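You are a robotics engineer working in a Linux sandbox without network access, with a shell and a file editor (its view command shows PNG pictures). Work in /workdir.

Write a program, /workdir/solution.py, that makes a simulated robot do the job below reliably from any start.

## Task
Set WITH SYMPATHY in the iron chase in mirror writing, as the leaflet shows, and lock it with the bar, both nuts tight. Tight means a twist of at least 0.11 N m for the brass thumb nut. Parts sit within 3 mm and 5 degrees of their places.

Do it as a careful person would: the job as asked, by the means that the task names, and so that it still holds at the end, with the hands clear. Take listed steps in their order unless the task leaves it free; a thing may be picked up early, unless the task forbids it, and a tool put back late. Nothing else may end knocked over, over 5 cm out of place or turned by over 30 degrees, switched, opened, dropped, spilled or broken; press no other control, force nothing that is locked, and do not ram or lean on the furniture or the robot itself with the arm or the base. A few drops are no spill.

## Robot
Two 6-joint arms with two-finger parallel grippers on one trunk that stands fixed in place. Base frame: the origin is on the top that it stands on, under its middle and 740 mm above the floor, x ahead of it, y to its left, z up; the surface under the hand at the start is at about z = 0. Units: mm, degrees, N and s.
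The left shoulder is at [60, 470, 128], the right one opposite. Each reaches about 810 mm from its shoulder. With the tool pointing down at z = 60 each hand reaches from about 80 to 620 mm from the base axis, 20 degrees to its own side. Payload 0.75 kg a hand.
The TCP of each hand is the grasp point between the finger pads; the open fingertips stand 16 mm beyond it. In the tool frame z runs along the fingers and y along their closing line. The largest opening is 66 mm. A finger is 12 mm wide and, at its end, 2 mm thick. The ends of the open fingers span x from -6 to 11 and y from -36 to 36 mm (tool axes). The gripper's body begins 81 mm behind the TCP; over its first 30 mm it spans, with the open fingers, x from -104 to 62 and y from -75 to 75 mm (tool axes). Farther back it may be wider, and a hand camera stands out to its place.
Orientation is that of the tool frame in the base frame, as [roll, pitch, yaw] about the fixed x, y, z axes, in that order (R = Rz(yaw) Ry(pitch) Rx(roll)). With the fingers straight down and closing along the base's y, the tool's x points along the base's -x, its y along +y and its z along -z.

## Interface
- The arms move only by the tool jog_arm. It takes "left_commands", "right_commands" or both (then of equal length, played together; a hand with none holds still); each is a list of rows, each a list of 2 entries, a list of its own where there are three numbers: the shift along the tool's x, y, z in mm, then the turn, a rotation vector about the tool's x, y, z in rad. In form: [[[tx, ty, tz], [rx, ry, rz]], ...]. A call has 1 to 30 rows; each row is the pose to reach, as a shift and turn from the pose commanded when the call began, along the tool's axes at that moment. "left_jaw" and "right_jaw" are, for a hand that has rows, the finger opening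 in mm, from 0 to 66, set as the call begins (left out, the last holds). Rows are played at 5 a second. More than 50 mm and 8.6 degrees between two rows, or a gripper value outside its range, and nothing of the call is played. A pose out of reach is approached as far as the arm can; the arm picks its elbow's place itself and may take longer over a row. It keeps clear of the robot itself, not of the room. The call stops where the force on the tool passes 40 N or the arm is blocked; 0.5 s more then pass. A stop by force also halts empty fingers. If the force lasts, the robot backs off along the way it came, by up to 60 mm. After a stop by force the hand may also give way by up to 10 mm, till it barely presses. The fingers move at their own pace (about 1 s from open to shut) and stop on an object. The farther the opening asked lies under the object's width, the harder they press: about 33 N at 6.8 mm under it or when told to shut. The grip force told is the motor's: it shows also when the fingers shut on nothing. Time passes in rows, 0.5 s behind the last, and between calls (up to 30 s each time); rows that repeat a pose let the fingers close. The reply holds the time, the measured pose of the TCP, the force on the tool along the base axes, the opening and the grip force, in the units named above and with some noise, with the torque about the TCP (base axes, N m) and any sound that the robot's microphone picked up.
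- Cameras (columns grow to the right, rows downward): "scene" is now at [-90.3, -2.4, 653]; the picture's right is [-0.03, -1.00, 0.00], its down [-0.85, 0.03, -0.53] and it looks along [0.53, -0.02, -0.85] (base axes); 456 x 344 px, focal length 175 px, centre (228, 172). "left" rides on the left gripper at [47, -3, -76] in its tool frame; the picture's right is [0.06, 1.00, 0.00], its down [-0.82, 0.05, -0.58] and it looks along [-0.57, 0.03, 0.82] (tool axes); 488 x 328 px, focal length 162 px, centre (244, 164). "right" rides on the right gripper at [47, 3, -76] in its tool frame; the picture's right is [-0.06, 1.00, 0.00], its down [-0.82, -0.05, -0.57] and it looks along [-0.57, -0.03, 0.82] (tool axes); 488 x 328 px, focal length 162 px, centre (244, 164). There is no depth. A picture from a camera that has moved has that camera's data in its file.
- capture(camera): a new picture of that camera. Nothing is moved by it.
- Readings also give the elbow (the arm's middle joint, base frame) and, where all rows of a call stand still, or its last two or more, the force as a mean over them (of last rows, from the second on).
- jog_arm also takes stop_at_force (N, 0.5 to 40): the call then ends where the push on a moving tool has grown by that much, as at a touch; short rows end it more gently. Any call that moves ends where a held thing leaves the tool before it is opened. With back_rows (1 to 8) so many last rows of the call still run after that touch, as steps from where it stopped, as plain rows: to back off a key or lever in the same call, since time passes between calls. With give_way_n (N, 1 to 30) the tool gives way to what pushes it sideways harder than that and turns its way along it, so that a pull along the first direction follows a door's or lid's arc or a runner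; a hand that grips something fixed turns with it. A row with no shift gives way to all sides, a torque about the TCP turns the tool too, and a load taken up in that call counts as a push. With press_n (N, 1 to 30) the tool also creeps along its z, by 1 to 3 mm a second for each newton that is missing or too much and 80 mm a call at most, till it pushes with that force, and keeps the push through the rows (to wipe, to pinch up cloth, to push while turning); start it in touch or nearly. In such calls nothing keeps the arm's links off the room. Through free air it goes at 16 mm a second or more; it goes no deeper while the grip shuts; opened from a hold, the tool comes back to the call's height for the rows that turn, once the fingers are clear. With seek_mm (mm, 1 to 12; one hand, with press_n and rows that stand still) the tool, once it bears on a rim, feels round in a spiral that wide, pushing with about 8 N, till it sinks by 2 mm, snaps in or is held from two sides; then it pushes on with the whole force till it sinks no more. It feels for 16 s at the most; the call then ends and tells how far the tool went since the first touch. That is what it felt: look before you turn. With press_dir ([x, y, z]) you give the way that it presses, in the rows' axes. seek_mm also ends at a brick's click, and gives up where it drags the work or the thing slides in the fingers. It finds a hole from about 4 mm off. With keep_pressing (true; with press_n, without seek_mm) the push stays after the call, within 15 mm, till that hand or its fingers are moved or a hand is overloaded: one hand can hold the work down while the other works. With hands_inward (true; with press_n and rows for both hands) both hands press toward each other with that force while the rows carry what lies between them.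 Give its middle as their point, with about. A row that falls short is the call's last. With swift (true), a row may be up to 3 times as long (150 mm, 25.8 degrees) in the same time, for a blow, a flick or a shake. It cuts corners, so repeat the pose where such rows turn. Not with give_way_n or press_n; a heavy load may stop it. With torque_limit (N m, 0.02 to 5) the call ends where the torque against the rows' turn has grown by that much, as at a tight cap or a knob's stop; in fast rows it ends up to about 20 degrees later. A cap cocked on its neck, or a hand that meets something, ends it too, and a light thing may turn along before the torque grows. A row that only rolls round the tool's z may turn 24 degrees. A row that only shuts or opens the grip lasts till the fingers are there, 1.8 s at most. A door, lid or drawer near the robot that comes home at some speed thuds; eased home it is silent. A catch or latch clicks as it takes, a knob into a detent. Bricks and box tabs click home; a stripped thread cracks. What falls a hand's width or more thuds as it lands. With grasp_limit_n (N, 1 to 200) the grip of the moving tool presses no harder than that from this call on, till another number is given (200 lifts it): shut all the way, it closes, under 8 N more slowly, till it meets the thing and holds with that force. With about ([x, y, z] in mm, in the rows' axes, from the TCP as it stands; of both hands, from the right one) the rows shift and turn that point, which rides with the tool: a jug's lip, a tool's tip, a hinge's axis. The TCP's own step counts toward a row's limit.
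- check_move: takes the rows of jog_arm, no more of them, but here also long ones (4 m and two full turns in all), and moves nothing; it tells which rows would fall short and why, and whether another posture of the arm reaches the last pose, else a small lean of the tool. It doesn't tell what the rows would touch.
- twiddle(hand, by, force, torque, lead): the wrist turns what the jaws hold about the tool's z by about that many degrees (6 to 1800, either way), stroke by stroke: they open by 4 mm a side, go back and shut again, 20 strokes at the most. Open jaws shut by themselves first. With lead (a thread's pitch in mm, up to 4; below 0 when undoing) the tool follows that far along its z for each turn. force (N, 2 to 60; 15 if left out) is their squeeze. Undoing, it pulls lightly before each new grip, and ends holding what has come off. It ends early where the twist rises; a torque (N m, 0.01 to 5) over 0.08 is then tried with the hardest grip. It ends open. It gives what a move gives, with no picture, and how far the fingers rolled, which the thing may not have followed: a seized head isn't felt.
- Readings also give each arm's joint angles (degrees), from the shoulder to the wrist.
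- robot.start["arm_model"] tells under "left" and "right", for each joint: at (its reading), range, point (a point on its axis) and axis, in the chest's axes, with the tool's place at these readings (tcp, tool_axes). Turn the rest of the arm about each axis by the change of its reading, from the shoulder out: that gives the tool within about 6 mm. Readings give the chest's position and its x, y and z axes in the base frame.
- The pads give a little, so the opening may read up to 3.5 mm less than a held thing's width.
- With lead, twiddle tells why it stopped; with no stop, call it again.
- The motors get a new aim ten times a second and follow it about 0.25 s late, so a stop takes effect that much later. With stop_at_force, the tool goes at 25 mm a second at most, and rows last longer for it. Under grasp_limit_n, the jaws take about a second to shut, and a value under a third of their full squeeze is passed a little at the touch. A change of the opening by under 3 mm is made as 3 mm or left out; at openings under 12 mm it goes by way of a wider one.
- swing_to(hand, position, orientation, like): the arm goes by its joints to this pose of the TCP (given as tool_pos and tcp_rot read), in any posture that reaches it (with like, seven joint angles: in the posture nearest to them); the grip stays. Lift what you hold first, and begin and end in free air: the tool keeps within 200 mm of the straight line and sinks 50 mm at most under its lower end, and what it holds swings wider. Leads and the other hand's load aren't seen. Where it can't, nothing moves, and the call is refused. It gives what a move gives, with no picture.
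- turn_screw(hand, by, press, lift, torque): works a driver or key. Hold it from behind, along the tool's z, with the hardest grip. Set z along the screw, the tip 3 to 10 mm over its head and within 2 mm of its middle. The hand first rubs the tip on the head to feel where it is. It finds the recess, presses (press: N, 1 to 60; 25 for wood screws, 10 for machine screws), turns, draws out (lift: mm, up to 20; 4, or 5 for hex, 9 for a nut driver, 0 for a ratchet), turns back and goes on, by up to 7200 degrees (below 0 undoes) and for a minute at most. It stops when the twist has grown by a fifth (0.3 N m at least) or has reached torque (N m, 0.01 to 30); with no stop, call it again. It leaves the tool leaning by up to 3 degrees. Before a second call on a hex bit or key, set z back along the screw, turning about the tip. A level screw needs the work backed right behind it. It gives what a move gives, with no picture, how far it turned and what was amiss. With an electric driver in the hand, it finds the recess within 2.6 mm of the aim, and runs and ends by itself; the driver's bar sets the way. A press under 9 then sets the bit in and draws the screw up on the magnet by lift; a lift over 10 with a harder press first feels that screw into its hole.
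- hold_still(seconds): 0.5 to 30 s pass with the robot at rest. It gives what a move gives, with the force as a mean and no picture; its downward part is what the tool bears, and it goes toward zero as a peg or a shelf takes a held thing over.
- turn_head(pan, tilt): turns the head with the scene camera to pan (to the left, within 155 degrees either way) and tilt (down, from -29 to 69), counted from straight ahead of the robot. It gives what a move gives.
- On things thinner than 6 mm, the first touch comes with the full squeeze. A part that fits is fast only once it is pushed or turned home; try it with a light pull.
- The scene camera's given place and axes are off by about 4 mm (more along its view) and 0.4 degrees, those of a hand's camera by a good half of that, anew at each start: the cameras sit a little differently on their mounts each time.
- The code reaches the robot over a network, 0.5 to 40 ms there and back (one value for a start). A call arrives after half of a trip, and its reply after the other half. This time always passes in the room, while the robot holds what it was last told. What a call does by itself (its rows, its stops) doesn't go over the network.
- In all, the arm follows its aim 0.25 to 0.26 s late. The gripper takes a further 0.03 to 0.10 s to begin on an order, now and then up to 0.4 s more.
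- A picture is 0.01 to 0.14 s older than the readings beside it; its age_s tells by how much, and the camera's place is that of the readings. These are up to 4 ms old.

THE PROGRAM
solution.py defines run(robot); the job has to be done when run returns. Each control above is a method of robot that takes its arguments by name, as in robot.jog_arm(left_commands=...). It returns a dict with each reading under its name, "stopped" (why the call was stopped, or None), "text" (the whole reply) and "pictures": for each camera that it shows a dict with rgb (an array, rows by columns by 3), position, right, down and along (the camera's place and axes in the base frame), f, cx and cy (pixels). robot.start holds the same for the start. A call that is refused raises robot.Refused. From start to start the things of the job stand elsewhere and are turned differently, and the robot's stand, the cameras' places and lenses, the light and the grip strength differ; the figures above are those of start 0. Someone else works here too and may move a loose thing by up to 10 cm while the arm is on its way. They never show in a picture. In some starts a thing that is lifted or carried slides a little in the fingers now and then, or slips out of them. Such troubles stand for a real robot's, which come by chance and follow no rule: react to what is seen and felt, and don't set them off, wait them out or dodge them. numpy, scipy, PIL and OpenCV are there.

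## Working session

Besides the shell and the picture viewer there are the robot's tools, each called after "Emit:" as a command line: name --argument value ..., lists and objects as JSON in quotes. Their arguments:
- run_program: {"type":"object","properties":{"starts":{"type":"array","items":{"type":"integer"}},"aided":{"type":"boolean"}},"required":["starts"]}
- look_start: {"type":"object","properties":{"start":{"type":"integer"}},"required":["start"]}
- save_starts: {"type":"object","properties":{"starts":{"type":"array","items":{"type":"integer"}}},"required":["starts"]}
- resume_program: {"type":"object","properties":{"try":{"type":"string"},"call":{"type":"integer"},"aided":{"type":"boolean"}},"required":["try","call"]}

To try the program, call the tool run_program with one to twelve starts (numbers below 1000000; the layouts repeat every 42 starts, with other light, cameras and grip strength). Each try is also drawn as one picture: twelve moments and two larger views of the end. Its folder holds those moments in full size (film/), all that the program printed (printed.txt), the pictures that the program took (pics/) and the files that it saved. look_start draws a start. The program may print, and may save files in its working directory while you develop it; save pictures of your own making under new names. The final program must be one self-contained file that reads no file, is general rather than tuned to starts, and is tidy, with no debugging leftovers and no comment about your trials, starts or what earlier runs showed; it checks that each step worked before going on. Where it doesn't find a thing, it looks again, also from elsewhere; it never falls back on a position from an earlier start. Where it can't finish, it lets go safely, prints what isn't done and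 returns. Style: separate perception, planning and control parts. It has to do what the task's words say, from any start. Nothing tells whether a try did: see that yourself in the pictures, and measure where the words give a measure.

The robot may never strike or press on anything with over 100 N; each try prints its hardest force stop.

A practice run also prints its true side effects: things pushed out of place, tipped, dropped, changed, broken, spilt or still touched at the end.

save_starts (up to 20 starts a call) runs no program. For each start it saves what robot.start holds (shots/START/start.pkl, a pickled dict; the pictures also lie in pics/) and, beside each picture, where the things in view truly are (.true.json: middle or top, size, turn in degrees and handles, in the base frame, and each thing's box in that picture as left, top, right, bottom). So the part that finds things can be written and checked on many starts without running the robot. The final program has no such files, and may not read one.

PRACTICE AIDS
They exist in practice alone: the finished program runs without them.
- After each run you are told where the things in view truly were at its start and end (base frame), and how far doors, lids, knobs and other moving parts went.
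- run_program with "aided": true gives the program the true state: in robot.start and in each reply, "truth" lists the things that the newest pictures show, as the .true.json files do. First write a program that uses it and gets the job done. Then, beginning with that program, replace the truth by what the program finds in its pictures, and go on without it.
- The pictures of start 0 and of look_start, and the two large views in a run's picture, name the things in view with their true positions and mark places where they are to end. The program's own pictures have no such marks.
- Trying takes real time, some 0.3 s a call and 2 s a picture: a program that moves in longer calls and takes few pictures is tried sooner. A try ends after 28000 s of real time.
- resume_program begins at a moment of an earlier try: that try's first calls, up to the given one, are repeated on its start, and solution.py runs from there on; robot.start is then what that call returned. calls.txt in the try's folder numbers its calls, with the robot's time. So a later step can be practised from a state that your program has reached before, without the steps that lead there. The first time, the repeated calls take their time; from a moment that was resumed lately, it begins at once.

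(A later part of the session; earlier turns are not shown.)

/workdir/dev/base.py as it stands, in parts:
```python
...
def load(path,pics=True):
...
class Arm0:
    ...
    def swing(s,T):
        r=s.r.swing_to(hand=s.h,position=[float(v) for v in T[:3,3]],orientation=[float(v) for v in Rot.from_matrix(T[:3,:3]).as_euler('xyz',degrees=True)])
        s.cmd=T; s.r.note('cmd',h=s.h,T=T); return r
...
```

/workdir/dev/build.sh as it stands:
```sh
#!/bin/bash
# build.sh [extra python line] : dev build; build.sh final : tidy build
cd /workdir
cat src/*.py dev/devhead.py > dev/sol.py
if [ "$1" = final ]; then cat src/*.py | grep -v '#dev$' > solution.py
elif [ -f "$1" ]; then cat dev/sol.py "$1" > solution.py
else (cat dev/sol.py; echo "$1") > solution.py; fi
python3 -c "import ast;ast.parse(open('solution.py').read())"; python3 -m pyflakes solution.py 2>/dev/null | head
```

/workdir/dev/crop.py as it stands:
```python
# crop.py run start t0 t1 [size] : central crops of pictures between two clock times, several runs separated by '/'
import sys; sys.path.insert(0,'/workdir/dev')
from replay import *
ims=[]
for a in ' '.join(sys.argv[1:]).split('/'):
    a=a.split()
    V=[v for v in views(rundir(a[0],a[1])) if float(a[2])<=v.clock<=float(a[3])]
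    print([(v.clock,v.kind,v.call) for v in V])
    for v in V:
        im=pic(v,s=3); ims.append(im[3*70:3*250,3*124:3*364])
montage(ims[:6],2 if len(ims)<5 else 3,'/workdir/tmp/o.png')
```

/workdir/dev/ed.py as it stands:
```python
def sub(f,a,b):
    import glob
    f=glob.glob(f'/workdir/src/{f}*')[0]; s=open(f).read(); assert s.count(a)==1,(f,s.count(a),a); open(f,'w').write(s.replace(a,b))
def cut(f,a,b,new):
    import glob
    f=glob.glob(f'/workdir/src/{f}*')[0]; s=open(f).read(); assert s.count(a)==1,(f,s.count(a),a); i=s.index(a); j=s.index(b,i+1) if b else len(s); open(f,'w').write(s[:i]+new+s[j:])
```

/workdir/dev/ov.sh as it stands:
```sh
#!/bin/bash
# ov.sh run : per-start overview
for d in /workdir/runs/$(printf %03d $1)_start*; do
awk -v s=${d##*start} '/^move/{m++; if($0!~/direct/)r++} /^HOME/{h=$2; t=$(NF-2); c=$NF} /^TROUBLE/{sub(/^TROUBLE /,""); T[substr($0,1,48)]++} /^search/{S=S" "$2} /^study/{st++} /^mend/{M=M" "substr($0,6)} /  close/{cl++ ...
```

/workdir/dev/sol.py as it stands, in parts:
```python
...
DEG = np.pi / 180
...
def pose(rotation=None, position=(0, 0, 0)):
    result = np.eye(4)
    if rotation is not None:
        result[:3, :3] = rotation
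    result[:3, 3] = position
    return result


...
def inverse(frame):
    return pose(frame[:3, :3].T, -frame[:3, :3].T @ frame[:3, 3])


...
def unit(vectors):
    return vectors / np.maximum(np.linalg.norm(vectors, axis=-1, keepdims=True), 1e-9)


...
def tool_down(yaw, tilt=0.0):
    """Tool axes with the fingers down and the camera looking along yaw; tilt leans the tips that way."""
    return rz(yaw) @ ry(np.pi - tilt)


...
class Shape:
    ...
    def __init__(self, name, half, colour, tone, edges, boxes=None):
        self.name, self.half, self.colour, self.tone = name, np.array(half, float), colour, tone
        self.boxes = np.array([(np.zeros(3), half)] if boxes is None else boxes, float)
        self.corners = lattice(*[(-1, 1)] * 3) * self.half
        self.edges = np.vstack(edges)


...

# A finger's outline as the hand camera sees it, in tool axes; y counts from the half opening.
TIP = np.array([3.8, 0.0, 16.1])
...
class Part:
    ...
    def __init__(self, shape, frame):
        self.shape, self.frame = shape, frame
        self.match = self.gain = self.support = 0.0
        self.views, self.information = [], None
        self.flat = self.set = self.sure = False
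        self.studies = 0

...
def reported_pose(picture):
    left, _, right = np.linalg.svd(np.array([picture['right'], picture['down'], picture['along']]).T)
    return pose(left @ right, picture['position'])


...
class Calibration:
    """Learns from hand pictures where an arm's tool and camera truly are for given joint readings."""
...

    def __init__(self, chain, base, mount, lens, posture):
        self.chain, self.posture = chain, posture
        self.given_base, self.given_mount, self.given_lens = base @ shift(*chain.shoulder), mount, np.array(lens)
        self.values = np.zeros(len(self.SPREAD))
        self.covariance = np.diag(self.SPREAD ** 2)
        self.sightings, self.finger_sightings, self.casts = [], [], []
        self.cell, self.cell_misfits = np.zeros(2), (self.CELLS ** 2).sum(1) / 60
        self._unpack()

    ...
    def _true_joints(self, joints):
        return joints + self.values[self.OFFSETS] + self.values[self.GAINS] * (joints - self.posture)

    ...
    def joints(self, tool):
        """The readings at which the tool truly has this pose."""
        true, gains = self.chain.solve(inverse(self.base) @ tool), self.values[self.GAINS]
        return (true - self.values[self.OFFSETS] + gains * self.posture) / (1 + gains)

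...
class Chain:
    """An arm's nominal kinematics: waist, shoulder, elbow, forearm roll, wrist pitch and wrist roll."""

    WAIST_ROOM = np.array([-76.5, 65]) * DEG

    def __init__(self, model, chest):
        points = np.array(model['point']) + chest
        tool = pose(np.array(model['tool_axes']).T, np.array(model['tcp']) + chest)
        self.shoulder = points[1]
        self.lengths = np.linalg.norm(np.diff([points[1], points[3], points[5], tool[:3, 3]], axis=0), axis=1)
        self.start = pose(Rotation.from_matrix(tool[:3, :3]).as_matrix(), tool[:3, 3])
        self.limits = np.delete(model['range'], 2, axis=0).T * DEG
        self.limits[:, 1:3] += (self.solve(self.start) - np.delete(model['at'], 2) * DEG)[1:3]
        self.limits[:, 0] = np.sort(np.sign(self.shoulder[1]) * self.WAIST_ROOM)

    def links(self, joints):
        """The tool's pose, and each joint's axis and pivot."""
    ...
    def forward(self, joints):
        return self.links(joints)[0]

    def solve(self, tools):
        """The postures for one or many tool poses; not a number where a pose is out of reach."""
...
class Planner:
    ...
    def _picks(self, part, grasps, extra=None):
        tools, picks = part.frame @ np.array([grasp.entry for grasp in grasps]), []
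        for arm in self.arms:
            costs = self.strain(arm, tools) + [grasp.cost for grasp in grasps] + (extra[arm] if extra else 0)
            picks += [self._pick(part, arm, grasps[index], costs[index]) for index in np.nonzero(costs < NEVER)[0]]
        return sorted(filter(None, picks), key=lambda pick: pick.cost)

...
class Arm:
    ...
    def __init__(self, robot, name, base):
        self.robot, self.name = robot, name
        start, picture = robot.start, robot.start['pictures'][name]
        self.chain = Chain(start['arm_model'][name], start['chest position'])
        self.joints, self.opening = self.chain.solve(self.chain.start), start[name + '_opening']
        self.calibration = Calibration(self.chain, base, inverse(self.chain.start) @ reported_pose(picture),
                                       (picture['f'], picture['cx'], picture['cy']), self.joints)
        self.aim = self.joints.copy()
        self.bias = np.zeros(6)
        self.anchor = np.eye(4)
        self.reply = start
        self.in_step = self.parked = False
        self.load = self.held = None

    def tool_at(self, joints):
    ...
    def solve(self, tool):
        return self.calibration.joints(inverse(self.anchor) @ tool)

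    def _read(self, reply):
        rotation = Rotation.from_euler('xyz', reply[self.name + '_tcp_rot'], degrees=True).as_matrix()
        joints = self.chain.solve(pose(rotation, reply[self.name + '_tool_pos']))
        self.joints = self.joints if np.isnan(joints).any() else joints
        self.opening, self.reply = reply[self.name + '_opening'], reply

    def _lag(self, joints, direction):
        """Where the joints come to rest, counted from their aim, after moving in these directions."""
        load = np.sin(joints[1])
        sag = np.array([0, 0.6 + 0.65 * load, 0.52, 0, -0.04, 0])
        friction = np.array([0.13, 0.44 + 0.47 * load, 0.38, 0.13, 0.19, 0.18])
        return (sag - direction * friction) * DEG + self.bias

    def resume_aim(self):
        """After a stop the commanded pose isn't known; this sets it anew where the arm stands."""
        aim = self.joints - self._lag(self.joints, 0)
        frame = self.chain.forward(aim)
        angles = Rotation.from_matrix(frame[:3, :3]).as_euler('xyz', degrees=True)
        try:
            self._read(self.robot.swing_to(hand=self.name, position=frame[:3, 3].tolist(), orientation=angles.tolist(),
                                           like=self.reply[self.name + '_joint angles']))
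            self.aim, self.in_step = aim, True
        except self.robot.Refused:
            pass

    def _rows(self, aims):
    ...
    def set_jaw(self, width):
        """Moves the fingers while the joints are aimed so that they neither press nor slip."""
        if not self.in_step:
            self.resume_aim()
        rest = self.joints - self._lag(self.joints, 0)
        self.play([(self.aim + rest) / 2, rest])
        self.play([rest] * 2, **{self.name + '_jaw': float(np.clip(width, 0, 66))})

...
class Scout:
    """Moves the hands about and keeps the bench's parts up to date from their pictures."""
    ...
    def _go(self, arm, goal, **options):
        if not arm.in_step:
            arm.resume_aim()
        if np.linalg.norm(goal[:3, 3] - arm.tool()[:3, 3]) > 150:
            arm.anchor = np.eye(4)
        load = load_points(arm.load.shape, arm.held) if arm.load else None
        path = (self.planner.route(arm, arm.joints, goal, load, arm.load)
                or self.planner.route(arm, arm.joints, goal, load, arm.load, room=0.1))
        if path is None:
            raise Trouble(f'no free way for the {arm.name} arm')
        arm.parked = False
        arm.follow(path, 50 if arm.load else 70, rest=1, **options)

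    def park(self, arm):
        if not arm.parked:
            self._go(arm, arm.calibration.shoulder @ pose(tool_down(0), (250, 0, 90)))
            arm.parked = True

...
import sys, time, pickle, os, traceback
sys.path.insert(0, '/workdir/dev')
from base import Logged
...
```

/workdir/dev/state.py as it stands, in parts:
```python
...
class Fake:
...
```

```bash
cd /workdir && cat > tmp/e.py <<'E'
import sys; sys.path.insert(0,'/workdir/dev')
from ed import *
sub('50','''    WAIST_ROOM = np.array([-76.5, 65]) * DEG
''','''    WAIST_ROOM = np.array([-76.5, 65]) * DEG
''')
sub('50','''        self.shoulder = points[1]
        self.lengths = np.linalg.norm(np.diff([points[1], points[3], points[5], tool[:3, 3]], axis=0), axis=1)
''','''        links = np.diff([points[1], points[3], points[5], tool[:3, 3]], axis=0)
        upper, fore = np.arctan2(links[:2] @ unit((points[5] - points[1]) * (1, 1, 0)), links[:2, 2])
        self.shoulder, self.lengths = points[1], np.linalg.norm(links, axis=1)
''')
sub('50','''        self.limits[:, 1:3] += (self.solve(self.start) - np.delete(model['at'], 2) * DEG)[1:3]
''','''        self.limits[:, 1:3] += (upper - model['at'][1] * DEG, fore - upper - model['at'][3] * DEG)
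''')
sub('30','''    def __init__(self, chain, base, mount, lens, posture):
        self.chain, self.posture = chain, posture
''','''    def __init__(self, chain, base, mount, lens):
        self.chain = chain
''')
sub('30','''self.values[self.GAINS] * (joints - self.posture)''','''self.values[self.GAINS] * (joints - PARKED)''')
sub('30','''gains * self.posture)''','''gains * PARKED)''')
sub('30','''* (joints - self.posture)''','''* (joints - PARKED)''')
sub('20','''# A finger's outline''','''# The posture in which an arm waits: waist, shoulder, elbow, forearm roll, wrist pitch and wrist roll.
PARKED = np.array([0, -9.5, 101.5, 0, 88, 0]) * DEG

# A finger's outline''')
sub('70','''        self.joints, self.opening = self.chain.solve(self.chain.start), start[name + '_opening']
        self.calibration = Calibration(self.chain, base, inverse(self.chain.start) @ reported_pose(picture),
                                       (picture['f'], picture['cx'], picture['cy']), self.joints)
        self.aim = self.joints.copy()
        self.bias = np.zeros(6)
        self.anchor = np.eye(4)
        self.reply = start
        self.in_step = self.parked = False
        self.load = self.held = None
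''','''        self.calibration = Calibration(self.chain, base, inverse(self.chain.start) @ reported_pose(picture),
                                       (picture['f'], picture['cx'], picture['cy']))
        self.joints, self.bias, self.anchor = PARKED, np.zeros(6), np.eye(4)
        self._read(start)
        self.aim, self.in_step, self.parked = self.joints, False, False
        self.load = self.held = None
''')
sub('70','''    def resume_aim(self):
        """After a stop the commanded pose isn't known; this sets it anew where the arm stands."""
        aim = self.joints - self._lag(self.joints, 0)
        frame = self.chain.forward(aim)
        angles = Rotation.from_matrix(frame[:3, :3]).as_euler('xyz', degrees=True)
        try:
            self._read(self.robot.swing_to(hand=self.name, position=frame[:3, 3].tolist(), orientation=angles.tolist(),
                                           like=self.reply[self.name + '_joint angles']))
            self.aim, self.in_step = aim, True
        except self.robot.Refused:
            pass
''','''    def swing(self, posture):
        """Goes to a posture by the joints, which works from a stretched arm too. A refusal leaves the arm as it is."""
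        aim = posture - self._lag(posture, 0)
        frame = self.chain.forward(aim)
        angles = Rotation.from_matrix(frame[:3, :3]).as_euler('xyz', degrees=True)
        with contextlib.suppress(self.robot.Refused):
            self._read(self.robot.swing_to(hand=self.name, position=frame[:3, 3].tolist(), orientation=angles.tolist(),
                                           like=self.reply[self.name + '_joint angles']))
            self.aim, self.in_step = aim, True

    def resume_aim(self):
        """After a stop the commanded pose isn't known; this sets it anew where the arm stands."""
        if not self.in_step:
            self.swing(self.joints)
''')
sub('70','''        if not self.in_step:
            self.resume_aim()
        rest =''','''        self.resume_aim()
        rest =''')
sub('80','''        if not arm.in_step:
            arm.resume_aim()
        if np.linalg''','''        arm.resume_aim()
        if np.linalg''')
sub('80','''        if not arm.in_step:
            arm.resume_aim()
        tool = arm.tool()''','''        arm.resume_aim()
        tool = arm.tool()''')
sub('80','''arm.calibration.shoulder @ pose(tool_down(0), (250, 0, 90))''','''arm.calibration.tool(PARKED)''')
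sub('80','''        for arm in self.arms:
            self.park(arm)
        self.bench.leaflet''','''        for arm in self.arms:
            arm.swing(PARKED)
            self.park(arm)
        self.bench.leaflet''')
E
python3 tmp/e.py; grep -n "posture\b" src/30*.py; grep -n "Calibration(" -r dev/*.py src | grep -v sol.py; dev/build.sh; python3 - <<'E'
import sys,pickle; sys.path.insert(0,'/workdir/dev')
from state import *
from sol import *
for n in (0,1008,2024,2061):
    sc=Scout(Fake(pickle.load(open(f'shots/{n}/start.pkl','rb'))))
    for a in sc.arms: print(n,a.name,a.joints/DEG,a.chain.limits[:,1:3].ravel()/DEG,a.chain.lengths, a.chain.forward(PARKED)[:3,3])
E
```

```text
src/70_arm.py:24:        self.calibration = Calibration(self.chain, base, inverse(self.chain.start) @ reported_pose(picture),
0 left [-53.66  36.58  44.29  -0.07 100.05 -53.46] [-92.78  -9.22  81.22 166.78] [305.84 300.06 199.73] [309.4  469.9  219.44]
0 right [ 49.05   6.78  69.62  -0.02 104.38  48.85] [-92.76  -9.24  81.24 166.76] [305.92 299.96 199.82] [ 309.29 -470.1   219.43]
1008 left [-56.37  58.54   5.2   -0.06 117.25 -56.1 ] [-92.78  -9.22  81.22 166.78] [305.84 300.03 199.73] [309.37 470.   219.54]
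1008 right [24.5  12.93 71.65 -0.08 96.22 24.39] [-92.77  -9.24  81.23 166.76] [305.85 299.97 199.82] [ 309.31 -470.    219.47]
2024 left [-64.32  59.67   3.02   0.04 118.3  -64.  ] [-92.79  -9.2   81.21 166.8 ] [305.88 299.96 199.73] [309.3  469.9  219.68]
2024 right [ 36.04   0.24  67.84  -0.12 112.62  35.89] [-92.77  -9.24  81.23 166.76] [305.9  299.96 199.72] [ 309.29 -470.1   219.72]
2061 left [-48.99   8.9   63.83   0.02 108.05 -48.88] [-92.78  -9.24  81.22 166.76] [305.84 300.01 199.82] [309.35 469.9  219.46]
2061 right [ 56.39  60.13   2.13  -0.04 118.68  56.06] [-92.78  -9.22  81.22 166.78] [305.9  299.98 199.73] [ 309.31 -470.1   219.61]
```

Emit:
run_program --starts '[1008,2024,2061,2035,2020,2021,2022,2023,2026,2027,2028,2031]' --aided true

```text
start 1008: the program ran to its end; ended at 921 s after 718 calls; force stops 0; side effects: none; picture: runs/044_start1008/film.png
truly, at the start (base frame, mm): iron chase middle [298.0, 35.0, 26.0], turned -90.0 degrees; butterfly block middle [219.0, -358.0, 23.0], turned -98.0 degrees; letter w block middle [169.0, 309.0, 12.0], turned 58.0 degrees; letter i block middle [366.0, -172.0, 23.0], turned -158.0 degrees; letter t block middle [304.0, 192.0, 23.0], turned 179.0 degrees; letter h block middle [236.0, -108.0, 23.0], turned -139.0 degrees; butterfly block middle [264.0, 456.0, 18.0], turned -118.0 degrees; letter s block middle [218.0, 183.0, 23.0], turned 167.0 degrees; letter y block middle [338.0, -239.0, 23.0], turned 2.0 degrees; letter m block middle [201.0, 124.0, 23.0], turned 168.0 degrees; letter p block middle [158.0, -366.0, 12.0], turned -95.0 degrees; letter a block middle [266.0, 375.0, 23.0], turned 10.0 degrees; letter t block middle [464.0, -191.0, 23.0], turned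 59.0 degrees; letter h block middle [431.0, 168.0, 23.0], turned -179.0 degrees; letter y block middle [158.0, -75.0, 12.0], turned -166.0 degrees; spacing strip middle [422.0, 315.0, 18.0], turned -123.0 degrees
truly, at the end (base frame, mm): iron chase middle [298.0, 35.0, 26.0], turned -90.0 degrees; butterfly block middle [335.0, -29.0, 29.0], turned -90.0 degrees; letter w block middle [335.0, 8.0, 29.0], turned -90.0 degrees; letter i block middle [335.0, 28.0, 29.0], turned 90.0 degrees; letter t block middle [335.0, 44.0, 29.0], turned -90.0 degrees; letter h block middle [291.0, 89.0, 29.0], turned -90.0 degrees; butterfly block middle [335.0, 98.0, 29.0], turned -90.0 degrees; letter s block middle [291.0, -42.0, 29.0], turned -90.0 degrees; letter y block middle [291.0, -23.0, 29.0], turned -90.0 degrees; letter m block middle [291.0, 1.0, 29.0], turned -90.0 degrees; letter p block middle [291.0, 26.0, 29.0], turned -90.0 degrees; letter a block middle [291.0, 47.0, 29.0], turned -90.0 degrees; letter t block middle [291.0, 68.0, 29.0], turned -90.0 degrees; letter h block middle [335.0, 64.0, 29.0], turned -90.0 degrees; letter y block middle [291.0, 110.0, 29.0], turned -90.0 degrees; spacing strip middle [313.0, 35.0, 24.0], turned -90.0 degrees
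Set and locked.

start 2024: the program ran to its end; ended at 1201 s after 936 calls; force stops 0; side effects: none; picture: runs/044_start2024/film.png
truly, at the start (base frame, mm): iron chase middle [298.0, -15.0, 26.0], turned -90.0 degrees; butterfly block middle [163.0, -304.0, 12.0], turned -131.0 degrees; letter w block middle [143.0, 292.0, 12.0], turned 3.0 degrees; letter i block middle [466.0, -181.0, 23.0], turned -157.0 degrees; letter t block middle [306.0, 130.0, 23.0], turned 114.0 degrees; letter h block middle [261.0, -159.0, 23.0], turned -18.0 degrees; butterfly block middle [302.0, 379.0, 23.0], turned -66.0 degrees; letter s block middle [205.0, 202.0, 23.0], turned -122.0 degrees; letter y block middle [349.0, -298.0, 23.0], turned 90.0 degrees; letter m block middle [302.0, 255.0, 23.0], turned 27.0 degrees; letter p block middle [174.0, -28.0, 10.0], turned -1.0 degrees; letter a block middle [174.0, 314.0, 12.0], turned -88.0 degrees; letter t block middle [421.0, -236.0, 23.0], turned 180.0 degrees; letter h block middle [279.0, 190.0, 23.0], turned 157.0 degrees; letter y block middle [277.0, -298.0, 23.0], turned -37.0 degrees; spacing strip middle [427.0, 280.0, 18.0], turned -29.0 degrees
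truly, at the end (base frame, mm): iron chase middle [298.0, -15.0, 26.0], turned -90.0 degrees; butterfly block middle [335.0, -79.0, 29.0], turned -90.0 degrees; letter w block middle [335.0, -43.0, 29.0], turned -90.0 degrees; letter i block middle [335.0, -22.0, 29.0], turned -90.0 degrees; letter t block middle [292.0, 17.0, 29.0], turned -90.0 degrees; letter h block middle [292.0, 38.0, 29.0], turned -90.0 degrees; butterfly block middle [336.0, 48.0, 29.0], turned -90.0 degrees; letter s block middle [291.0, -92.0, 29.0], turned -90.0 degrees; letter y block middle [291.0, -73.0, 29.0], turned -90.0 degrees; letter m block middle [291.0, -49.0, 29.0], turned -90.0 degrees; letter p block middle [291.0, -25.0, 29.0], turned -90.0 degrees; letter a block middle [291.0, -4.0, 29.0], turned -90.0 degrees; letter t block middle [335.0, -7.0, 29.0], turned -90.0 degrees; letter h block middle [336.0, 14.0, 29.0], turned -90.0 degrees; letter y block middle [292.0, 59.0, 29.0], turned -90.0 degrees; spacing strip middle [269.0, -16.0, 24.0], turned 90.0 degrees
Set and locked.

start 2061: the program ran to its end; ended at 1256 s after 1032 calls; force stops 0; side effects: none; picture: runs/044_start2061/film.png
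truly, at the start (base frame, mm): iron chase middle [297.0, 235.0, 26.0], turned -90.0 degrees; butterfly block middle [148.0, 52.0, 12.0], turned 97.0 degrees; letter w block middle [310.0, 524.0, 23.0], turned -154.0 degrees; letter i block middle [451.0, 120.0, 23.0], turned -4.0 degrees; letter t block middle [377.0, 407.0, 23.0], turned 56.0 degrees; letter h block middle [246.0, -158.0, 23.0], turned 116.0 degrees; butterfly block middle [167.0, 581.0, 12.0], turned 138.0 degrees; letter s block middle [210.0, 405.0, 23.0], turned 103.0 degrees; letter y block middle [326.0, -138.0, 23.0], turned -127.0 degrees; letter m block middle [434.0, 445.0, 23.0], turned 145.0 degrees; letter p block middle [164.0, -113.0, 12.0], turned -6.0 degrees; letter a block middle [236.0, 619.0, 23.0], turned 0.0 degrees; letter t block middle [422.0, -40.0, 23.0], turned 51.0 degrees; letter h block middle [189.0, 479.0, 18.0], turned 121.0 degrees; letter y block middle [166.0, -19.0, 12.0], turned -4.0 degrees; spacing strip middle [383.0, 613.0, 18.0], turned 168.0 degrees
truly, at the end (base frame, mm): iron chase middle [298.0, 235.0, 26.0], turned -90.0 degrees; butterfly block middle [335.0, 170.0, 29.0], turned -90.0 degrees; letter w block middle [335.0, 207.0, 29.0], turned -90.0 degrees; letter i block middle [335.0, 228.0, 29.0], turned -90.0 degrees; letter t block middle [336.0, 243.0, 29.0], turned -90.0 degrees; letter h block middle [336.0, 264.0, 29.0], turned -90.0 degrees; butterfly block middle [336.0, 297.0, 29.0], turned -90.0 degrees; letter s block middle [291.0, 157.0, 29.0], turned -90.0 degrees; letter y block middle [292.0, 309.0, 29.0], turned -90.0 degrees; letter m block middle [291.0, 201.0, 29.0], turned -90.0 degrees; letter p block middle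 [291.0, 224.0, 29.0], turned -90.0 degrees; letter a block middle [292.0, 246.0, 29.0], turned -90.0 degrees; letter t block middle [292.0, 267.0, 29.0], turned -90.0 degrees; letter h block middle [292.0, 287.0, 29.0], turned -90.0 degrees; letter y block middle [291.0, 177.0, 29.0], turned -90.0 degrees; spacing strip middle [313.0, 234.0, 24.0], turned -90.0 degrees
Set and locked.

start 2035: the program ran to its end; ended at 1028 s after 975 calls; force stops 0; side effects: none; picture: runs/044_start2035/film.png
truly, at the start (base frame, mm): iron chase middle [298.0, 235.0, 26.0], turned -90.0 degrees; butterfly block middle [254.0, -64.0, 23.0], turned 103.0 degrees; letter w block middle [189.0, 498.0, 19.0], turned -48.0 degrees; letter i block middle [441.0, 193.0, 23.0], turned -96.0 degrees; letter t block middle [429.0, 501.0, 23.0], turned 140.0 degrees; letter h block middle [170.0, -133.0, 12.0], turned 150.0 degrees; butterfly block middle [148.0, 610.0, 12.0], turned 54.0 degrees; letter s block middle [180.0, 290.0, 9.0], turned 177.0 degrees; letter y block middle [429.0, -114.0, 23.0], turned -49.0 degrees; letter m block middle [398.0, 352.0, 23.0], turned -2.0 degrees; letter p block middle [164.0, 103.0, 12.0], turned -108.0 degrees; letter a block middle [283.0, 605.0, 23.0], turned 71.0 degrees; letter t block middle [320.0, -3.0, 23.0], turned -126.0 degrees; letter h block middle [269.0, 434.0, 23.0], turned -176.0 degrees; letter y block middle [230.0, -178.0, 18.0], turned 139.0 degrees; spacing strip middle [433.0, 600.0, 18.0], turned 11.0 degrees
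truly, at the end (base frame, mm): iron chase middle [298.0, 234.0, 26.0], turned -90.0 degrees; butterfly block middle [336.0, 170.0, 29.0], turned -90.0 degrees; letter w block middle [336.0, 207.0, 29.0], turned -90.0 degrees; letter i block middle [336.0, 227.0, 29.0], turned -90.0 degrees; letter t block middle [336.0, 243.0, 29.0], turned -90.0 degrees; letter h block middle [292.0, 287.0, 29.0], turned -90.0 degrees; butterfly block middle [336.0, 297.0, 29.0], turned -90.0 degrees; letter s block middle [292.0, 157.0, 29.0], turned -90.0 degrees; letter y block middle [292.0, 176.0, 29.0], turned -90.0 degrees; letter m block middle [292.0, 200.0, 29.0], turned -90.0 degrees; letter p block middle [292.0, 224.0, 29.0], turned -90.0 degrees; letter a block middle [292.0, 245.0, 29.0], turned -90.0 degrees; letter t block middle [292.0, 266.0, 29.0], turned -90.0 degrees; letter h block middle [336.0, 263.0, 29.0], turned -90.0 degrees; letter y block middle [291.0, 310.0, 29.0], turned -90.0 degrees; spacing strip middle [314.0, 233.0, 24.0], turned 90.0 degrees
Set and locked.

start 2020: the program ran to its end; ended at 1001 s after 806 calls; force stops 0; side effects: none; picture: runs/044_start2020/film.png
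truly, at the start (base frame, mm): iron chase middle [297.0, 135.0, 26.0], turned -90.0 degrees; butterfly block middle [151.0, 33.0, 12.0], turned 23.0 degrees; letter w block middle [281.0, 415.0, 23.0], turned -39.0 degrees; letter i block middle [292.0, -54.0, 23.0], turned -98.0 degrees; letter t block middle [218.0, 402.0, 23.0], turned 124.0 degrees; letter h block middle [184.0, -184.0, 17.0], turned -87.0 degrees; butterfly block middle [300.0, 521.0, 23.0], turned -143.0 degrees; letter s block middle [221.0, 271.0, 23.0], turned -62.0 degrees; letter y block middle [475.0, -127.0, 23.0], turned -45.0 degrees; letter m block middle [434.0, 390.0, 23.0], turned 120.0 degrees; letter p block middle [221.0, -91.0, 23.0], turned 19.0 degrees; letter a block middle [181.0, 531.0, 12.0], turned -73.0 degrees; letter t block middle [342.0, -140.0, 23.0], turned 19.0 degrees; letter h block middle [163.0, 318.0, 11.0], turned -76.0 degrees; letter y block middle [162.0, -71.0, 12.0], turned -88.0 degrees; spacing strip middle [444.0, 462.0, 18.0], turned -165.0 degrees
truly, at the end (base frame, mm): iron chase middle [298.0, 135.0, 26.0], turned -90.0 degrees; butterfly block middle [335.0, 198.0, 29.0], turned -90.0 degrees; letter w block middle [335.0, 108.0, 29.0], turned -90.0 degrees; letter i block middle [335.0, 128.0, 29.0], turned -90.0 degrees; letter t block middle [335.0, 144.0, 29.0], turned -90.0 degrees; letter h block middle [335.0, 164.0, 29.0], turned -90.0 degrees; butterfly block middle [335.0, 71.0, 29.0], turned -90.0 degrees; letter s block middle [291.0, 58.0, 29.0], turned -90.0 degrees; letter y block middle [291.0, 77.0, 29.0], turned -90.0 degrees; letter m block middle [291.0, 101.0, 29.0], turned -90.0 degrees; letter p block middle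 [291.0, 125.0, 29.0], turned -91.0 degrees; letter a block middle [291.0, 147.0, 29.0], turned -90.0 degrees; letter t block middle [291.0, 168.0, 29.0], turned -90.0 degrees; letter h block middle [291.0, 188.0, 29.0], turned -90.0 degrees; letter y block middle [291.0, 210.0, 29.0], turned -90.0 degrees; spacing strip middle [313.0, 134.0, 24.0], turned -90.0 degrees
Set and locked.

start 2021: the program ran to its end; ended at 1056 s after 851 calls; force stops 0; side effects: none; picture: runs/044_start2021/film.png
truly, at the start (base frame, mm): iron chase middle [298.0, 35.0, 26.0], turned -90.0 degrees; butterfly block middle [184.0, 94.0, 18.0], turned -42.0 degrees; letter w block middle [245.0, 324.0, 23.0], turned -91.0 degrees; letter i block middle [324.0, -173.0, 23.0], turned -8.0 degrees; letter t block middle [286.0, 233.0, 23.0], turned 60.0 degrees; letter h block middle [219.0, -357.0, 23.0], turned 133.0 degrees; butterfly block middle [166.0, 374.0, 12.0], turned 100.0 degrees; letter s block middle [230.0, 213.0, 23.0], turned 127.0 degrees; letter y block middle [337.0, -353.0, 23.0], turned 32.0 degrees; letter m block middle [348.0, 262.0, 23.0], turned -11.0 degrees; letter p block middle [187.0, -171.0, 18.0], turned 126.0 degrees; letter a block middle [279.0, 417.0, 23.0], turned 142.0 degrees; letter t block middle [430.0, -221.0, 23.0], turned 35.0 degrees; letter h block middle [235.0, 275.0, 23.0], turned -38.0 degrees; letter y block middle [177.0, -296.0, 12.0], turned -147.0 degrees; spacing strip middle [373.0, 389.0, 18.0], turned 101.0 degrees
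truly, at the end (base frame, mm): iron chase middle [298.0, 34.0, 26.0], turned -90.0 degrees; butterfly block middle [335.0, -30.0, 29.0], turned -90.0 degrees; letter w block middle [335.0, 6.0, 29.0], turned -90.0 degrees; letter i block middle [335.0, 27.0, 29.0], turned -90.0 degrees; letter t block middle [335.0, 42.0, 29.0], turned -90.0 degrees; letter h block middle [291.0, 87.0, 29.0], turned -90.0 degrees; butterfly block middle [335.0, 97.0, 29.0], turned -90.0 degrees; letter s block middle [291.0, -44.0, 29.0], turned -90.0 degrees; letter y block middle [291.0, -24.0, 29.0], turned -90.0 degrees; letter m block middle [291.0, 0.0, 29.0], turned -90.0 degrees; letter p block middle [291.0, 23.0, 29.0], turned -90.0 degrees; letter a block middle [291.0, 45.0, 29.0], turned -90.0 degrees; letter t block middle [291.0, 66.0, 29.0], turned -90.0 degrees; letter h block middle [335.0, 63.0, 29.0], turned -90.0 degrees; letter y block middle [291.0, 109.0, 29.0], turned -90.0 degrees; spacing strip middle [313.0, 33.0, 24.0], turned -90.0 degrees
Not in place: bar

start 2022: the program ran to its end; ended at 1184 s after 974 calls; force stops 0; side effects: none; picture: runs/044_start2022/film.png
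truly, at the start (base frame, mm): iron chase middle [297.0, 85.0, 26.0], turned -90.0 degrees; butterfly block middle [183.0, -139.0, 16.0], turned -90.0 degrees; letter w block middle [157.0, 372.0, 12.0], turned -148.0 degrees; letter i block middle [454.0, -97.0, 23.0], turned -9.0 degrees; letter t block middle [344.0, 258.0, 23.0], turned -26.0 degrees; letter h block middle [256.0, -313.0, 23.0], turned -160.0 degrees; butterfly block middle [198.0, 512.0, 12.0], turned -13.0 degrees; letter s block middle [372.0, 329.0, 23.0], turned 167.0 degrees; letter y block middle [440.0, -194.0, 23.0], turned 44.0 degrees; letter m block middle [291.0, 286.0, 23.0], turned 55.0 degrees; letter p block middle [171.0, -74.0, 12.0], turned -176.0 degrees; letter a block middle [306.0, 504.0, 12.0], turned 20.0 degrees; letter t block middle [323.0, -283.0, 23.0], turned -146.0 degrees; letter h block middle [170.0, 209.0, 11.0], turned -129.0 degrees; letter y block middle [168.0, -288.0, 11.0], turned 44.0 degrees; spacing strip middle [455.0, 389.0, 18.0], turned 65.0 degrees
truly, at the end (base frame, mm): iron chase middle [298.0, 84.0, 26.0], turned -90.0 degrees; butterfly block middle [335.0, 20.0, 29.0], turned -90.0 degrees; letter w block middle [335.0, 57.0, 29.0], turned -90.0 degrees; letter i block middle [335.0, 77.0, 29.0], turned 90.0 degrees; letter t block middle [335.0, 93.0, 29.0], turned -90.0 degrees; letter h block middle [335.0, 113.0, 29.0], turned -90.0 degrees; butterfly block middle [335.0, 146.0, 29.0], turned -90.0 degrees; letter s block middle [291.0, 7.0, 29.0], turned -90.0 degrees; letter y block middle [291.0, 26.0, 29.0], turned -90.0 degrees; letter m block middle [291.0, 50.0, 29.0], turned -90.0 degrees; letter p block middle [291.0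, 74.0, 29.0], turned -90.0 degrees; letter a block middle [291.0, 96.0, 29.0], turned -90.0 degrees; letter t block middle [291.0, 117.0, 29.0], turned -90.0 degrees; letter h block middle [291.0, 137.0, 29.0], turned -90.0 degrees; letter y block middle [291.0, 159.0, 29.0], turned -90.0 degrees; spacing strip middle [313.0, 83.0, 24.0], turned 90.0 degrees
Set and locked.

start 2023: the program ran to its end; ended at 1188 s after 1065 calls; force stops 0; side effects: none; picture: runs/044_start2023/film.png
truly, at the start (base frame, mm): iron chase middle [297.0, 135.0, 26.0], turned -90.0 degrees; butterfly block middle [157.0, -108.0, 12.0], turned -42.0 degrees; letter w block middle [188.0, 438.0, 19.0], turned -130.0 degrees; letter i block middle [471.0, 132.0, 23.0], turned 26.0 degrees; letter t block middle [432.0, 299.0, 23.0], turned -29.0 degrees; letter h block middle [172.0, 7.0, 11.0], turned 25.0 degrees; butterfly block middle [303.0, 555.0, 12.0], turned -10.0 degrees; letter s block middle [273.0, 268.0, 23.0], turned 158.0 degrees; letter y block middle [441.0, -96.0, 23.0], turned -23.0 degrees; letter m block middle [206.0, 331.0, 23.0], turned 6.0 degrees; letter p block middle [210.0, -294.0, 10.0], turned 104.0 degrees; letter a block middle [202.0, 522.0, 23.0], turned 149.0 degrees; letter t block middle [427.0, -198.0, 23.0], turned -37.0 degrees; letter h block middle [170.0, 212.0, 15.0], turned 87.0 degrees; letter y block middle [274.0, -195.0, 23.0], turned -62.0 degrees; spacing strip middle [443.0, 384.0, 18.0], turned 175.0 degrees
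truly, at the end (base frame, mm): iron chase middle [298.0, 135.0, 26.0], turned -90.0 degrees; butterfly block middle [335.0, 197.0, 29.0], turned -90.0 degrees; letter w block middle [335.0, 107.0, 29.0], turned -90.0 degrees; letter i block middle [335.0, 128.0, 29.0], turned -90.0 degrees; letter t block middle [335.0, 143.0, 29.0], turned -90.0 degrees; letter h block middle [291.0, 188.0, 29.0], turned -90.0 degrees; butterfly block middle [335.0, 71.0, 29.0], turned -90.0 degrees; letter s block middle [291.0, 58.0, 29.0], turned -90.0 degrees; letter y block middle [291.0, 210.0, 29.0], turned -90.0 degrees; letter m block middle [291.0, 101.0, 29.0], turned -90.0 degrees; letter p block middle [291.0, 125.0, 29.0], turned -90.0 degrees; letter a block middle [291.0, 146.0, 29.0], turned -90.0 degrees; letter t block middle [291.0, 167.0, 29.0], turned -90.0 degrees; letter h block middle [335.0, 164.0, 29.0], turned -90.0 degrees; letter y block middle [291.0, 77.0, 29.0], turned -90.0 degrees; spacing strip middle [313.0, 134.0, 24.0], turned -90.0 degrees
Set and locked.

start 2026: the program ran to its end; ended at 951 s after 731 calls; force stops 0; side effects: none; picture: runs/044_start2026/film.png
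truly, at the start (base frame, mm): iron chase middle [297.0, 35.0, 26.0], turned -90.0 degrees; butterfly block middle [184.0, -175.0, 18.0], turned 129.0 degrees; letter w block middle [323.0, 469.0, 12.0], turned -116.0 degrees; letter i block middle [315.0, -120.0, 23.0], turned -84.0 degrees; letter t block middle [295.0, 307.0, 23.0], turned 153.0 degrees; letter h block middle [183.0, -338.0, 16.0], turned 89.0 degrees; butterfly block middle [310.0, 360.0, 23.0], turned -159.0 degrees; letter s block middle [245.0, 190.0, 23.0], turned -90.0 degrees; letter y block middle [299.0, -335.0, 23.0], turned -30.0 degrees; letter m block middle [395.0, 171.0, 23.0], turned 22.0 degrees; letter p block middle [187.0, -102.0, 18.0], turned -115.0 degrees; letter a block middle [244.0, 428.0, 23.0], turned -50.0 degrees; letter t block middle [343.0, -214.0, 23.0], turned -71.0 degrees; letter h block middle [333.0, 256.0, 23.0], turned 7.0 degrees; letter y block middle [250.0, -180.0, 23.0], turned -107.0 degrees; spacing strip middle [422.0, 333.0, 18.0], turned 132.0 degrees
truly, at the end (base frame, mm): iron chase middle [298.0, 35.0, 26.0], turned -90.0 degrees; butterfly block middle [335.0, 98.0, 29.0], turned -90.0 degrees; letter w block middle [335.0, 8.0, 29.0], turned -90.0 degrees; letter i block middle [335.0, 28.0, 29.0], turned -90.0 degrees; letter t block middle [335.0, 44.0, 29.0], turned -90.0 degrees; letter h block middle [291.0, 88.0, 29.0], turned -90.0 degrees; butterfly block middle [335.0, -29.0, 29.0], turned -90.0 degrees; letter s block middle [291.0, -42.0, 29.0], turned -90.0 degrees; letter y block middle [291.0, -23.0, 29.0], turned -90.0 degrees; letter m block middle [291.0, 1.0, 29.0], turned -90.0 degrees; letter p block middle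 [291.0, 25.0, 29.0], turned -90.0 degrees; letter a block middle [291.0, 46.0, 29.0], turned -90.0 degrees; letter t block middle [291.0, 68.0, 29.0], turned -90.0 degrees; letter h block middle [335.0, 64.0, 29.0], turned -90.0 degrees; letter y block middle [291.0, 110.0, 29.0], turned -90.0 degrees; spacing strip middle [313.0, 35.0, 24.0], turned -90.0 degrees
Set and locked.

start 2027: the program ran to its end; ended at 1126 s after 883 calls; force stops 0; side effects: none; picture: runs/044_start2027/film.png
truly, at the start (base frame, mm): iron chase middle [298.0, 135.0, 26.0], turned -90.0 degrees; butterfly block middle [178.0, -136.0, 12.0], turned 94.0 degrees; letter w block middle [245.0, 424.0, 23.0], turned -91.0 degrees; letter i block middle [359.0, -78.0, 23.0], turned 70.0 degrees; letter t block middle [245.0, 336.0, 23.0], turned 13.0 degrees; letter h block middle [172.0, 109.0, 12.0], turned 38.0 degrees; butterfly block middle [190.0, 553.0, 12.0], turned -3.0 degrees; letter s block middle [205.0, 307.0, 23.0], turned -16.0 degrees; letter y block middle [470.0, -186.0, 23.0], turned 16.0 degrees; letter m block middle [376.0, 269.0, 23.0], turned -52.0 degrees; letter p block middle [211.0, -251.0, 23.0], turned 123.0 degrees; letter a block middle [246.0, 560.0, 12.0], turned -172.0 degrees; letter t block middle [419.0, -155.0, 23.0], turned -9.0 degrees; letter h block middle [315.0, 350.0, 23.0], turned 14.0 degrees; letter y block middle [269.0, -179.0, 23.0], turned 6.0 degrees; spacing strip middle [415.0, 463.0, 18.0], turned -109.0 degrees
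truly, at the end (base frame, mm): iron chase middle [298.0, 134.0, 26.0], turned -90.0 degrees; butterfly block middle [335.0, 197.0, 29.0], turned -90.0 degrees; letter w block middle [335.0, 107.0, 29.0], turned -90.0 degrees; letter i block middle [335.0, 128.0, 29.0], turned 90.0 degrees; letter t block middle [335.0, 143.0, 29.0], turned -90.0 degrees; letter h block middle [291.0, 188.0, 29.0], turned -90.0 degrees; butterfly block middle [335.0, 70.0, 29.0], turned -90.0 degrees; letter s block middle [291.0, 57.0, 29.0], turned -90.0 degrees; letter y block middle [291.0, 210.0, 29.0], turned -90.0 degrees; letter m block middle [291.0, 101.0, 29.0], turned -90.0 degrees; letter p block middle [291.0, 125.0, 29.0], turned -90.0 degrees; letter a block middle [291.0, 146.0, 29.0], turned -90.0 degrees; letter t block middle [291.0, 167.0, 29.0], turned -90.0 degrees; letter h block middle [335.0, 164.0, 29.0], turned -90.0 degrees; letter y block middle [291.0, 77.0, 29.0], turned -90.0 degrees; spacing strip middle [313.0, 134.0, 24.0], turned -90.0 degrees
Set and locked.

start 2028: the program ran to its end; ended at 1218 s after 954 calls; force stops 0; side effects: none; picture: runs/044_start2028/film.png
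truly, at the start (base frame, mm): iron chase middle [298.0, 35.0, 26.0], turned -90.0 degrees; butterfly block middle [182.0, 1.0, 18.0], turned -37.0 degrees; letter w block middle [284.0, 327.0, 23.0], turned -4.0 degrees; letter i block middle [450.0, 56.0, 23.0], turned 161.0 degrees; letter t block middle [410.0, 177.0, 23.0], turned 34.0 degrees; letter h block middle [168.0, -220.0, 12.0], turned 107.0 degrees; butterfly block middle [269.0, 467.0, 12.0], turned 15.0 degrees; letter s block middle [327.0, 309.0, 23.0], turned -30.0 degrees; letter y block middle [419.0, -343.0, 23.0], turned -42.0 degrees; letter m block middle [168.0, 195.0, 15.0], turned -76.0 degrees; letter p block middle [183.0, -53.0, 17.0], turned 72.0 degrees; letter a block middle [170.0, 349.0, 12.0], turned 68.0 degrees; letter t block middle [435.0, -282.0, 23.0], turned 134.0 degrees; letter h block middle [215.0, 295.0, 23.0], turned -133.0 degrees; letter y block middle [217.0, -140.0, 23.0], turned 55.0 degrees; spacing strip middle [400.0, 364.0, 18.0], turned -78.0 degrees
truly, at the end (base frame, mm): iron chase middle [297.0, 33.0, 26.0], turned -90.0 degrees; butterfly block middle [334.0, 96.0, 29.0], turned -90.0 degrees; letter w block middle [335.0, 6.0, 29.0], turned -90.0 degrees; letter i block middle [334.0, 26.0, 29.0], turned 90.0 degrees; letter t block middle [334.0, 42.0, 29.0], turned -90.0 degrees; letter h block middle [290.0, 86.0, 29.0], turned -90.0 degrees; butterfly block middle [335.0, -31.0, 29.0], turned -90.0 degrees; letter s block middle [291.0, -45.0, 29.0], turned -90.0 degrees; letter y block middle [291.0, -25.0, 29.0], turned -90.0 degrees; letter m block middle [290.0, -1.0, 29.0], turned -90.0 degrees; letter p block middle [290.0, 23.0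, 29.0], turned -90.0 degrees; letter a block middle [290.0, 44.0, 29.0], turned -90.0 degrees; letter t block middle [290.0, 65.0, 29.0], turned -90.0 degrees; letter h block middle [334.0, 62.0, 29.0], turned -90.0 degrees; letter y block middle [290.0, 107.0, 29.0], turned -90.0 degrees; spacing strip middle [312.0, 32.0, 24.0], turned 90.0 degrees
Set and locked.

start 2031: the program ran to its end; ended at 964 s after 781 calls; force stops 0; side effects: none; picture: runs/044_start2031/film.png
truly, at the start (base frame, mm): iron chase middle [298.0, 135.0, 26.0], turned -90.0 degrees; butterfly block middle [173.0, 13.0, 15.0], turned 87.0 degrees; letter w block middle [264.0, 444.0, 23.0], turned 130.0 degrees; letter i block middle [338.0, -68.0, 23.0], turned -85.0 degrees; letter t block middle [332.0, 312.0, 23.0], turned -126.0 degrees; letter h block middle [150.0, 47.0, 12.0], turned 179.0 degrees; butterfly block middle [266.0, 549.0, 19.0], turned 58.0 degrees; letter s block middle [237.0, 376.0, 23.0], turned -52.0 degrees; letter y block middle [434.0, -159.0, 23.0], turned -126.0 degrees; letter m block middle [434.0, 365.0, 23.0], turned 90.0 degrees; letter p block middle [158.0, 106.0, 12.0], turned -20.0 degrees; letter a block middle [202.0, 460.0, 23.0], turned 175.0 degrees; letter t block middle [321.0, -243.0, 23.0], turned 114.0 degrees; letter h block middle [253.0, 331.0, 23.0], turned 116.0 degrees; letter y block middle [244.0, -179.0, 23.0], turned 105.0 degrees; spacing strip middle [410.0, 517.0, 18.0], turned 176.0 degrees
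truly, at the end (base frame, mm): iron chase middle [298.0, 134.0, 26.0], turned -90.0 degrees; butterfly block middle [336.0, 197.0, 29.0], turned -90.0 degrees; letter w block middle [336.0, 107.0, 29.0], turned -90.0 degrees; letter i block middle [336.0, 127.0, 29.0], turned -90.0 degrees; letter t block middle [336.0, 143.0, 29.0], turned -90.0 degrees; letter h block middle [292.0, 188.0, 29.0], turned -90.0 degrees; butterfly block middle [336.0, 70.0, 29.0], turned -90.0 degrees; letter s block middle [292.0, 57.0, 29.0], turned -90.0 degrees; letter y block middle [292.0, 209.0, 29.0], turned -90.0 degrees; letter m block middle [292.0, 100.0, 29.0], turned -90.0 degrees; letter p block middle [292.0, 124.0, 29.0], turned -90.0 degrees; letter a block middle [292.0, 146.0, 29.0], turned -90.0 degrees; letter t block middle [292.0, 167.0, 29.0], turned -90.0 degrees; letter h block middle [336.0, 163.0, 29.0], turned -90.0 degrees; letter y block middle [292.0, 76.0, 29.0], turned -90.0 degrees; spacing strip middle [314.0, 133.0, 24.0], turned -90.0 degrees
Set and locked.
```

```bash
cd /workdir && cp -r src tmp/src_044; dev/ov.sh 44 | cut -c1-200; grep -n "home 1[5678]\|HOME 1[5678]\|    nut \|^move 1[678]\|mend\|TROUBLE" runs/044_start2021/dev.txt | cut -c1-200 | tail -22; python3 dev/crop.py 44 2021 1035 1100
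```

```text
1008 L0 home=18 t=911 cpu=27 moves=20 relays=1 studies=0 close=0 pecks=6 mend [] search[]
2020 L4 home=18 t=992 cpu=32 moves=26 relays=5 studies=2 close=0 pecks=3 mend [] search[ H] | 1x the H was not where it had been seen | 1x the grip on the H failed
2021 L5 home=18 t=1040 cpu=38 moves=22 relays=1 studies=3 close=0 pecks=4 mend [] [15] [] [] search[ H] | 1x the chase is not where it was | 1x the right arm was stopped: stopped in row 5 (rig
2022 L6 home=18 t=1174 cpu=39 moves=29 relays=9 studies=4 close=0 pecks=11 mend [] [] search[]
2023 L7 home=18 t=1179 cpu=42 moves=29 relays=10 studies=9 close=0 pecks=3 mend [] [] search[]
2024 L8 home=18 t=1186 cpu=41 moves=30 relays=9 studies=6 close=0 pecks=3 mend [] [] search[ H] | 1x the H was not where it had been seen | 1x the grip on the H failed
2026 L10 home=18 t=940 cpu=27 moves=22 relays=3 studies=0 close=0 pecks=3 mend [] search[]
2027 L11 home=18 t=1116 cpu=33 moves=27 relays=6 studies=1 close=0 pecks=5 mend [] search[ butterfly M nut] | 1x the grip on the M failed | 1x the butterfly could not be laid down | 1x the M was not w
2028 L12 home=18 t=1207 cpu=40 moves=30 relays=9 studies=6 close=0 pecks=3 mend [] [] search[ H Y] | 1x the Y was not where it had been seen | 1x the right arm was stopped: stopped in row 9 (rig
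2031 L15 home=18 t=954 cpu=35 moves=23 relays=4 studies=4 close=0 pecks=5 mend [] search[]
2035 L19 home=18 t=1019 cpu=33 moves=26 relays=5 studies=1 close=0 pecks=3 mend [] [] search[ M] | 1x no free way for the right arm | 1x the W has turned in the fingers | 1x the M was not where it had
2061 L3 home=18 t=1247 cpu=49 moves=37 relays=12 studies=1 close=0 pecks=3 mend [] [] [] [] [] [] [] search[ T] | 1x the T was not where it had been seen
471:    home 15 strip(-71.2,-0.6,23.7) y-0 t0 m0.86 g39 v3F l1.00 [-1.25 -0.72 -0.04] [-0.28 -0.64  0.04]
478:    home 15 strip(-71.1,-0.4,23.7) y-0 t0 m0.84 g52 v4F l1.00 [-1.31 -0.54 -0.05] [-0.04 -0.44  0.05]
479:mend [15]
493:HOME 15 strip [ 0.13 -0.39  0.   -0.    0.   -0.24] t 683.5 cpu 30
514:    home 15 strip(-70.7,-0.5,23.7) y0 t0 m0.73 g33 v3F l1.00 [-0.37 -0.44  0.  ] [-0.31 -0.44  0.  ]
522:mend []
523:move 16 bar(72.3,-0.0,18.5) y-0 t0 m0.72 g148 v7F left cost 1.3 open 36 tilt 12 roll 0 direct
534:TROUBLE the chase is not where it was
555:    home 15 strip(-70.8,-0.6,23.7) y-0 t0 m0.85 g39 v3F l1.00 [-0.48 -0.52 -0.02] [-0.24 -0.5   0.02]
563:mend []
564:move 16 bar(-47.1,201.2,18.5) y-60 t0 m0.76 g28 v1F left cost 0.9 open 36 tilt 0 roll 0 direct
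590:HOME 16 bar [-0.42 -0.49  0.   -0.   -0.   -0.21] t 767.8 cpu 36
591:move 17 nut(95.8,-117.9,21.5) y-4 t0 m0.82 g116 v7F right cost 1.3 open 40 tilt 0 roll 0 direct
654:    nut 0.7837691372543567 [-0.12 -0.1  -2.78  0.   -0.   -0.  ]
655:HOME 17 nut [ 0.  0.  0. -0. -0.  0.] t 911.1 cpu 37
656:move 18 nut(81.6,125.3,21.5) y-0 t0 m0.77 g91 v7F left cost 0.6 open 40 tilt 0 roll 0 direct
716:    nut 0.7699210035037639 [-0.01 -0.01 -0.76  0.   -0.    0.  ]
717:HOME 18 nut [ 0. -0.  0. -0. -0.  0.] t 1040.1 cpu 38
738:    home 16 bar(-91.1,-1.9,25.9) y0 t9 m0.85 g76 v3 l1.00 [-2.83 -0.74 -0.88] [ 0.44 -0.63  3.17]
739:    home 17 nut(-90.8,-56.2,41.3) y-3 t2 m0.80 g31 v2 l1.00 [-1.33 -0.07 -2.01] [-0.84  0.25 -1.04]
740:    home 18 nut(-90.9,53.8,42.0) y8 t3 m0.82 g74 v3 l1.00 [-1.28 -0.21 -1.69] [-0.24  0.25  0.09]
747:    home 16 bar(-91.2,-2.0,25.6) y0 t9 m0.82 g112 v4 l1.00 [-2.95 -0.86 -1.92] [ 0.44 -0.63  3.47]
[(1040.1, 'held', 838), (1042.6, 'held', 840), (1044.8, 'held', 842), (1046.6, 'held', 844), (1050.0, 'held', 846), (1051.4, 'held', 848), (1052.9, 'held', 850)]
```

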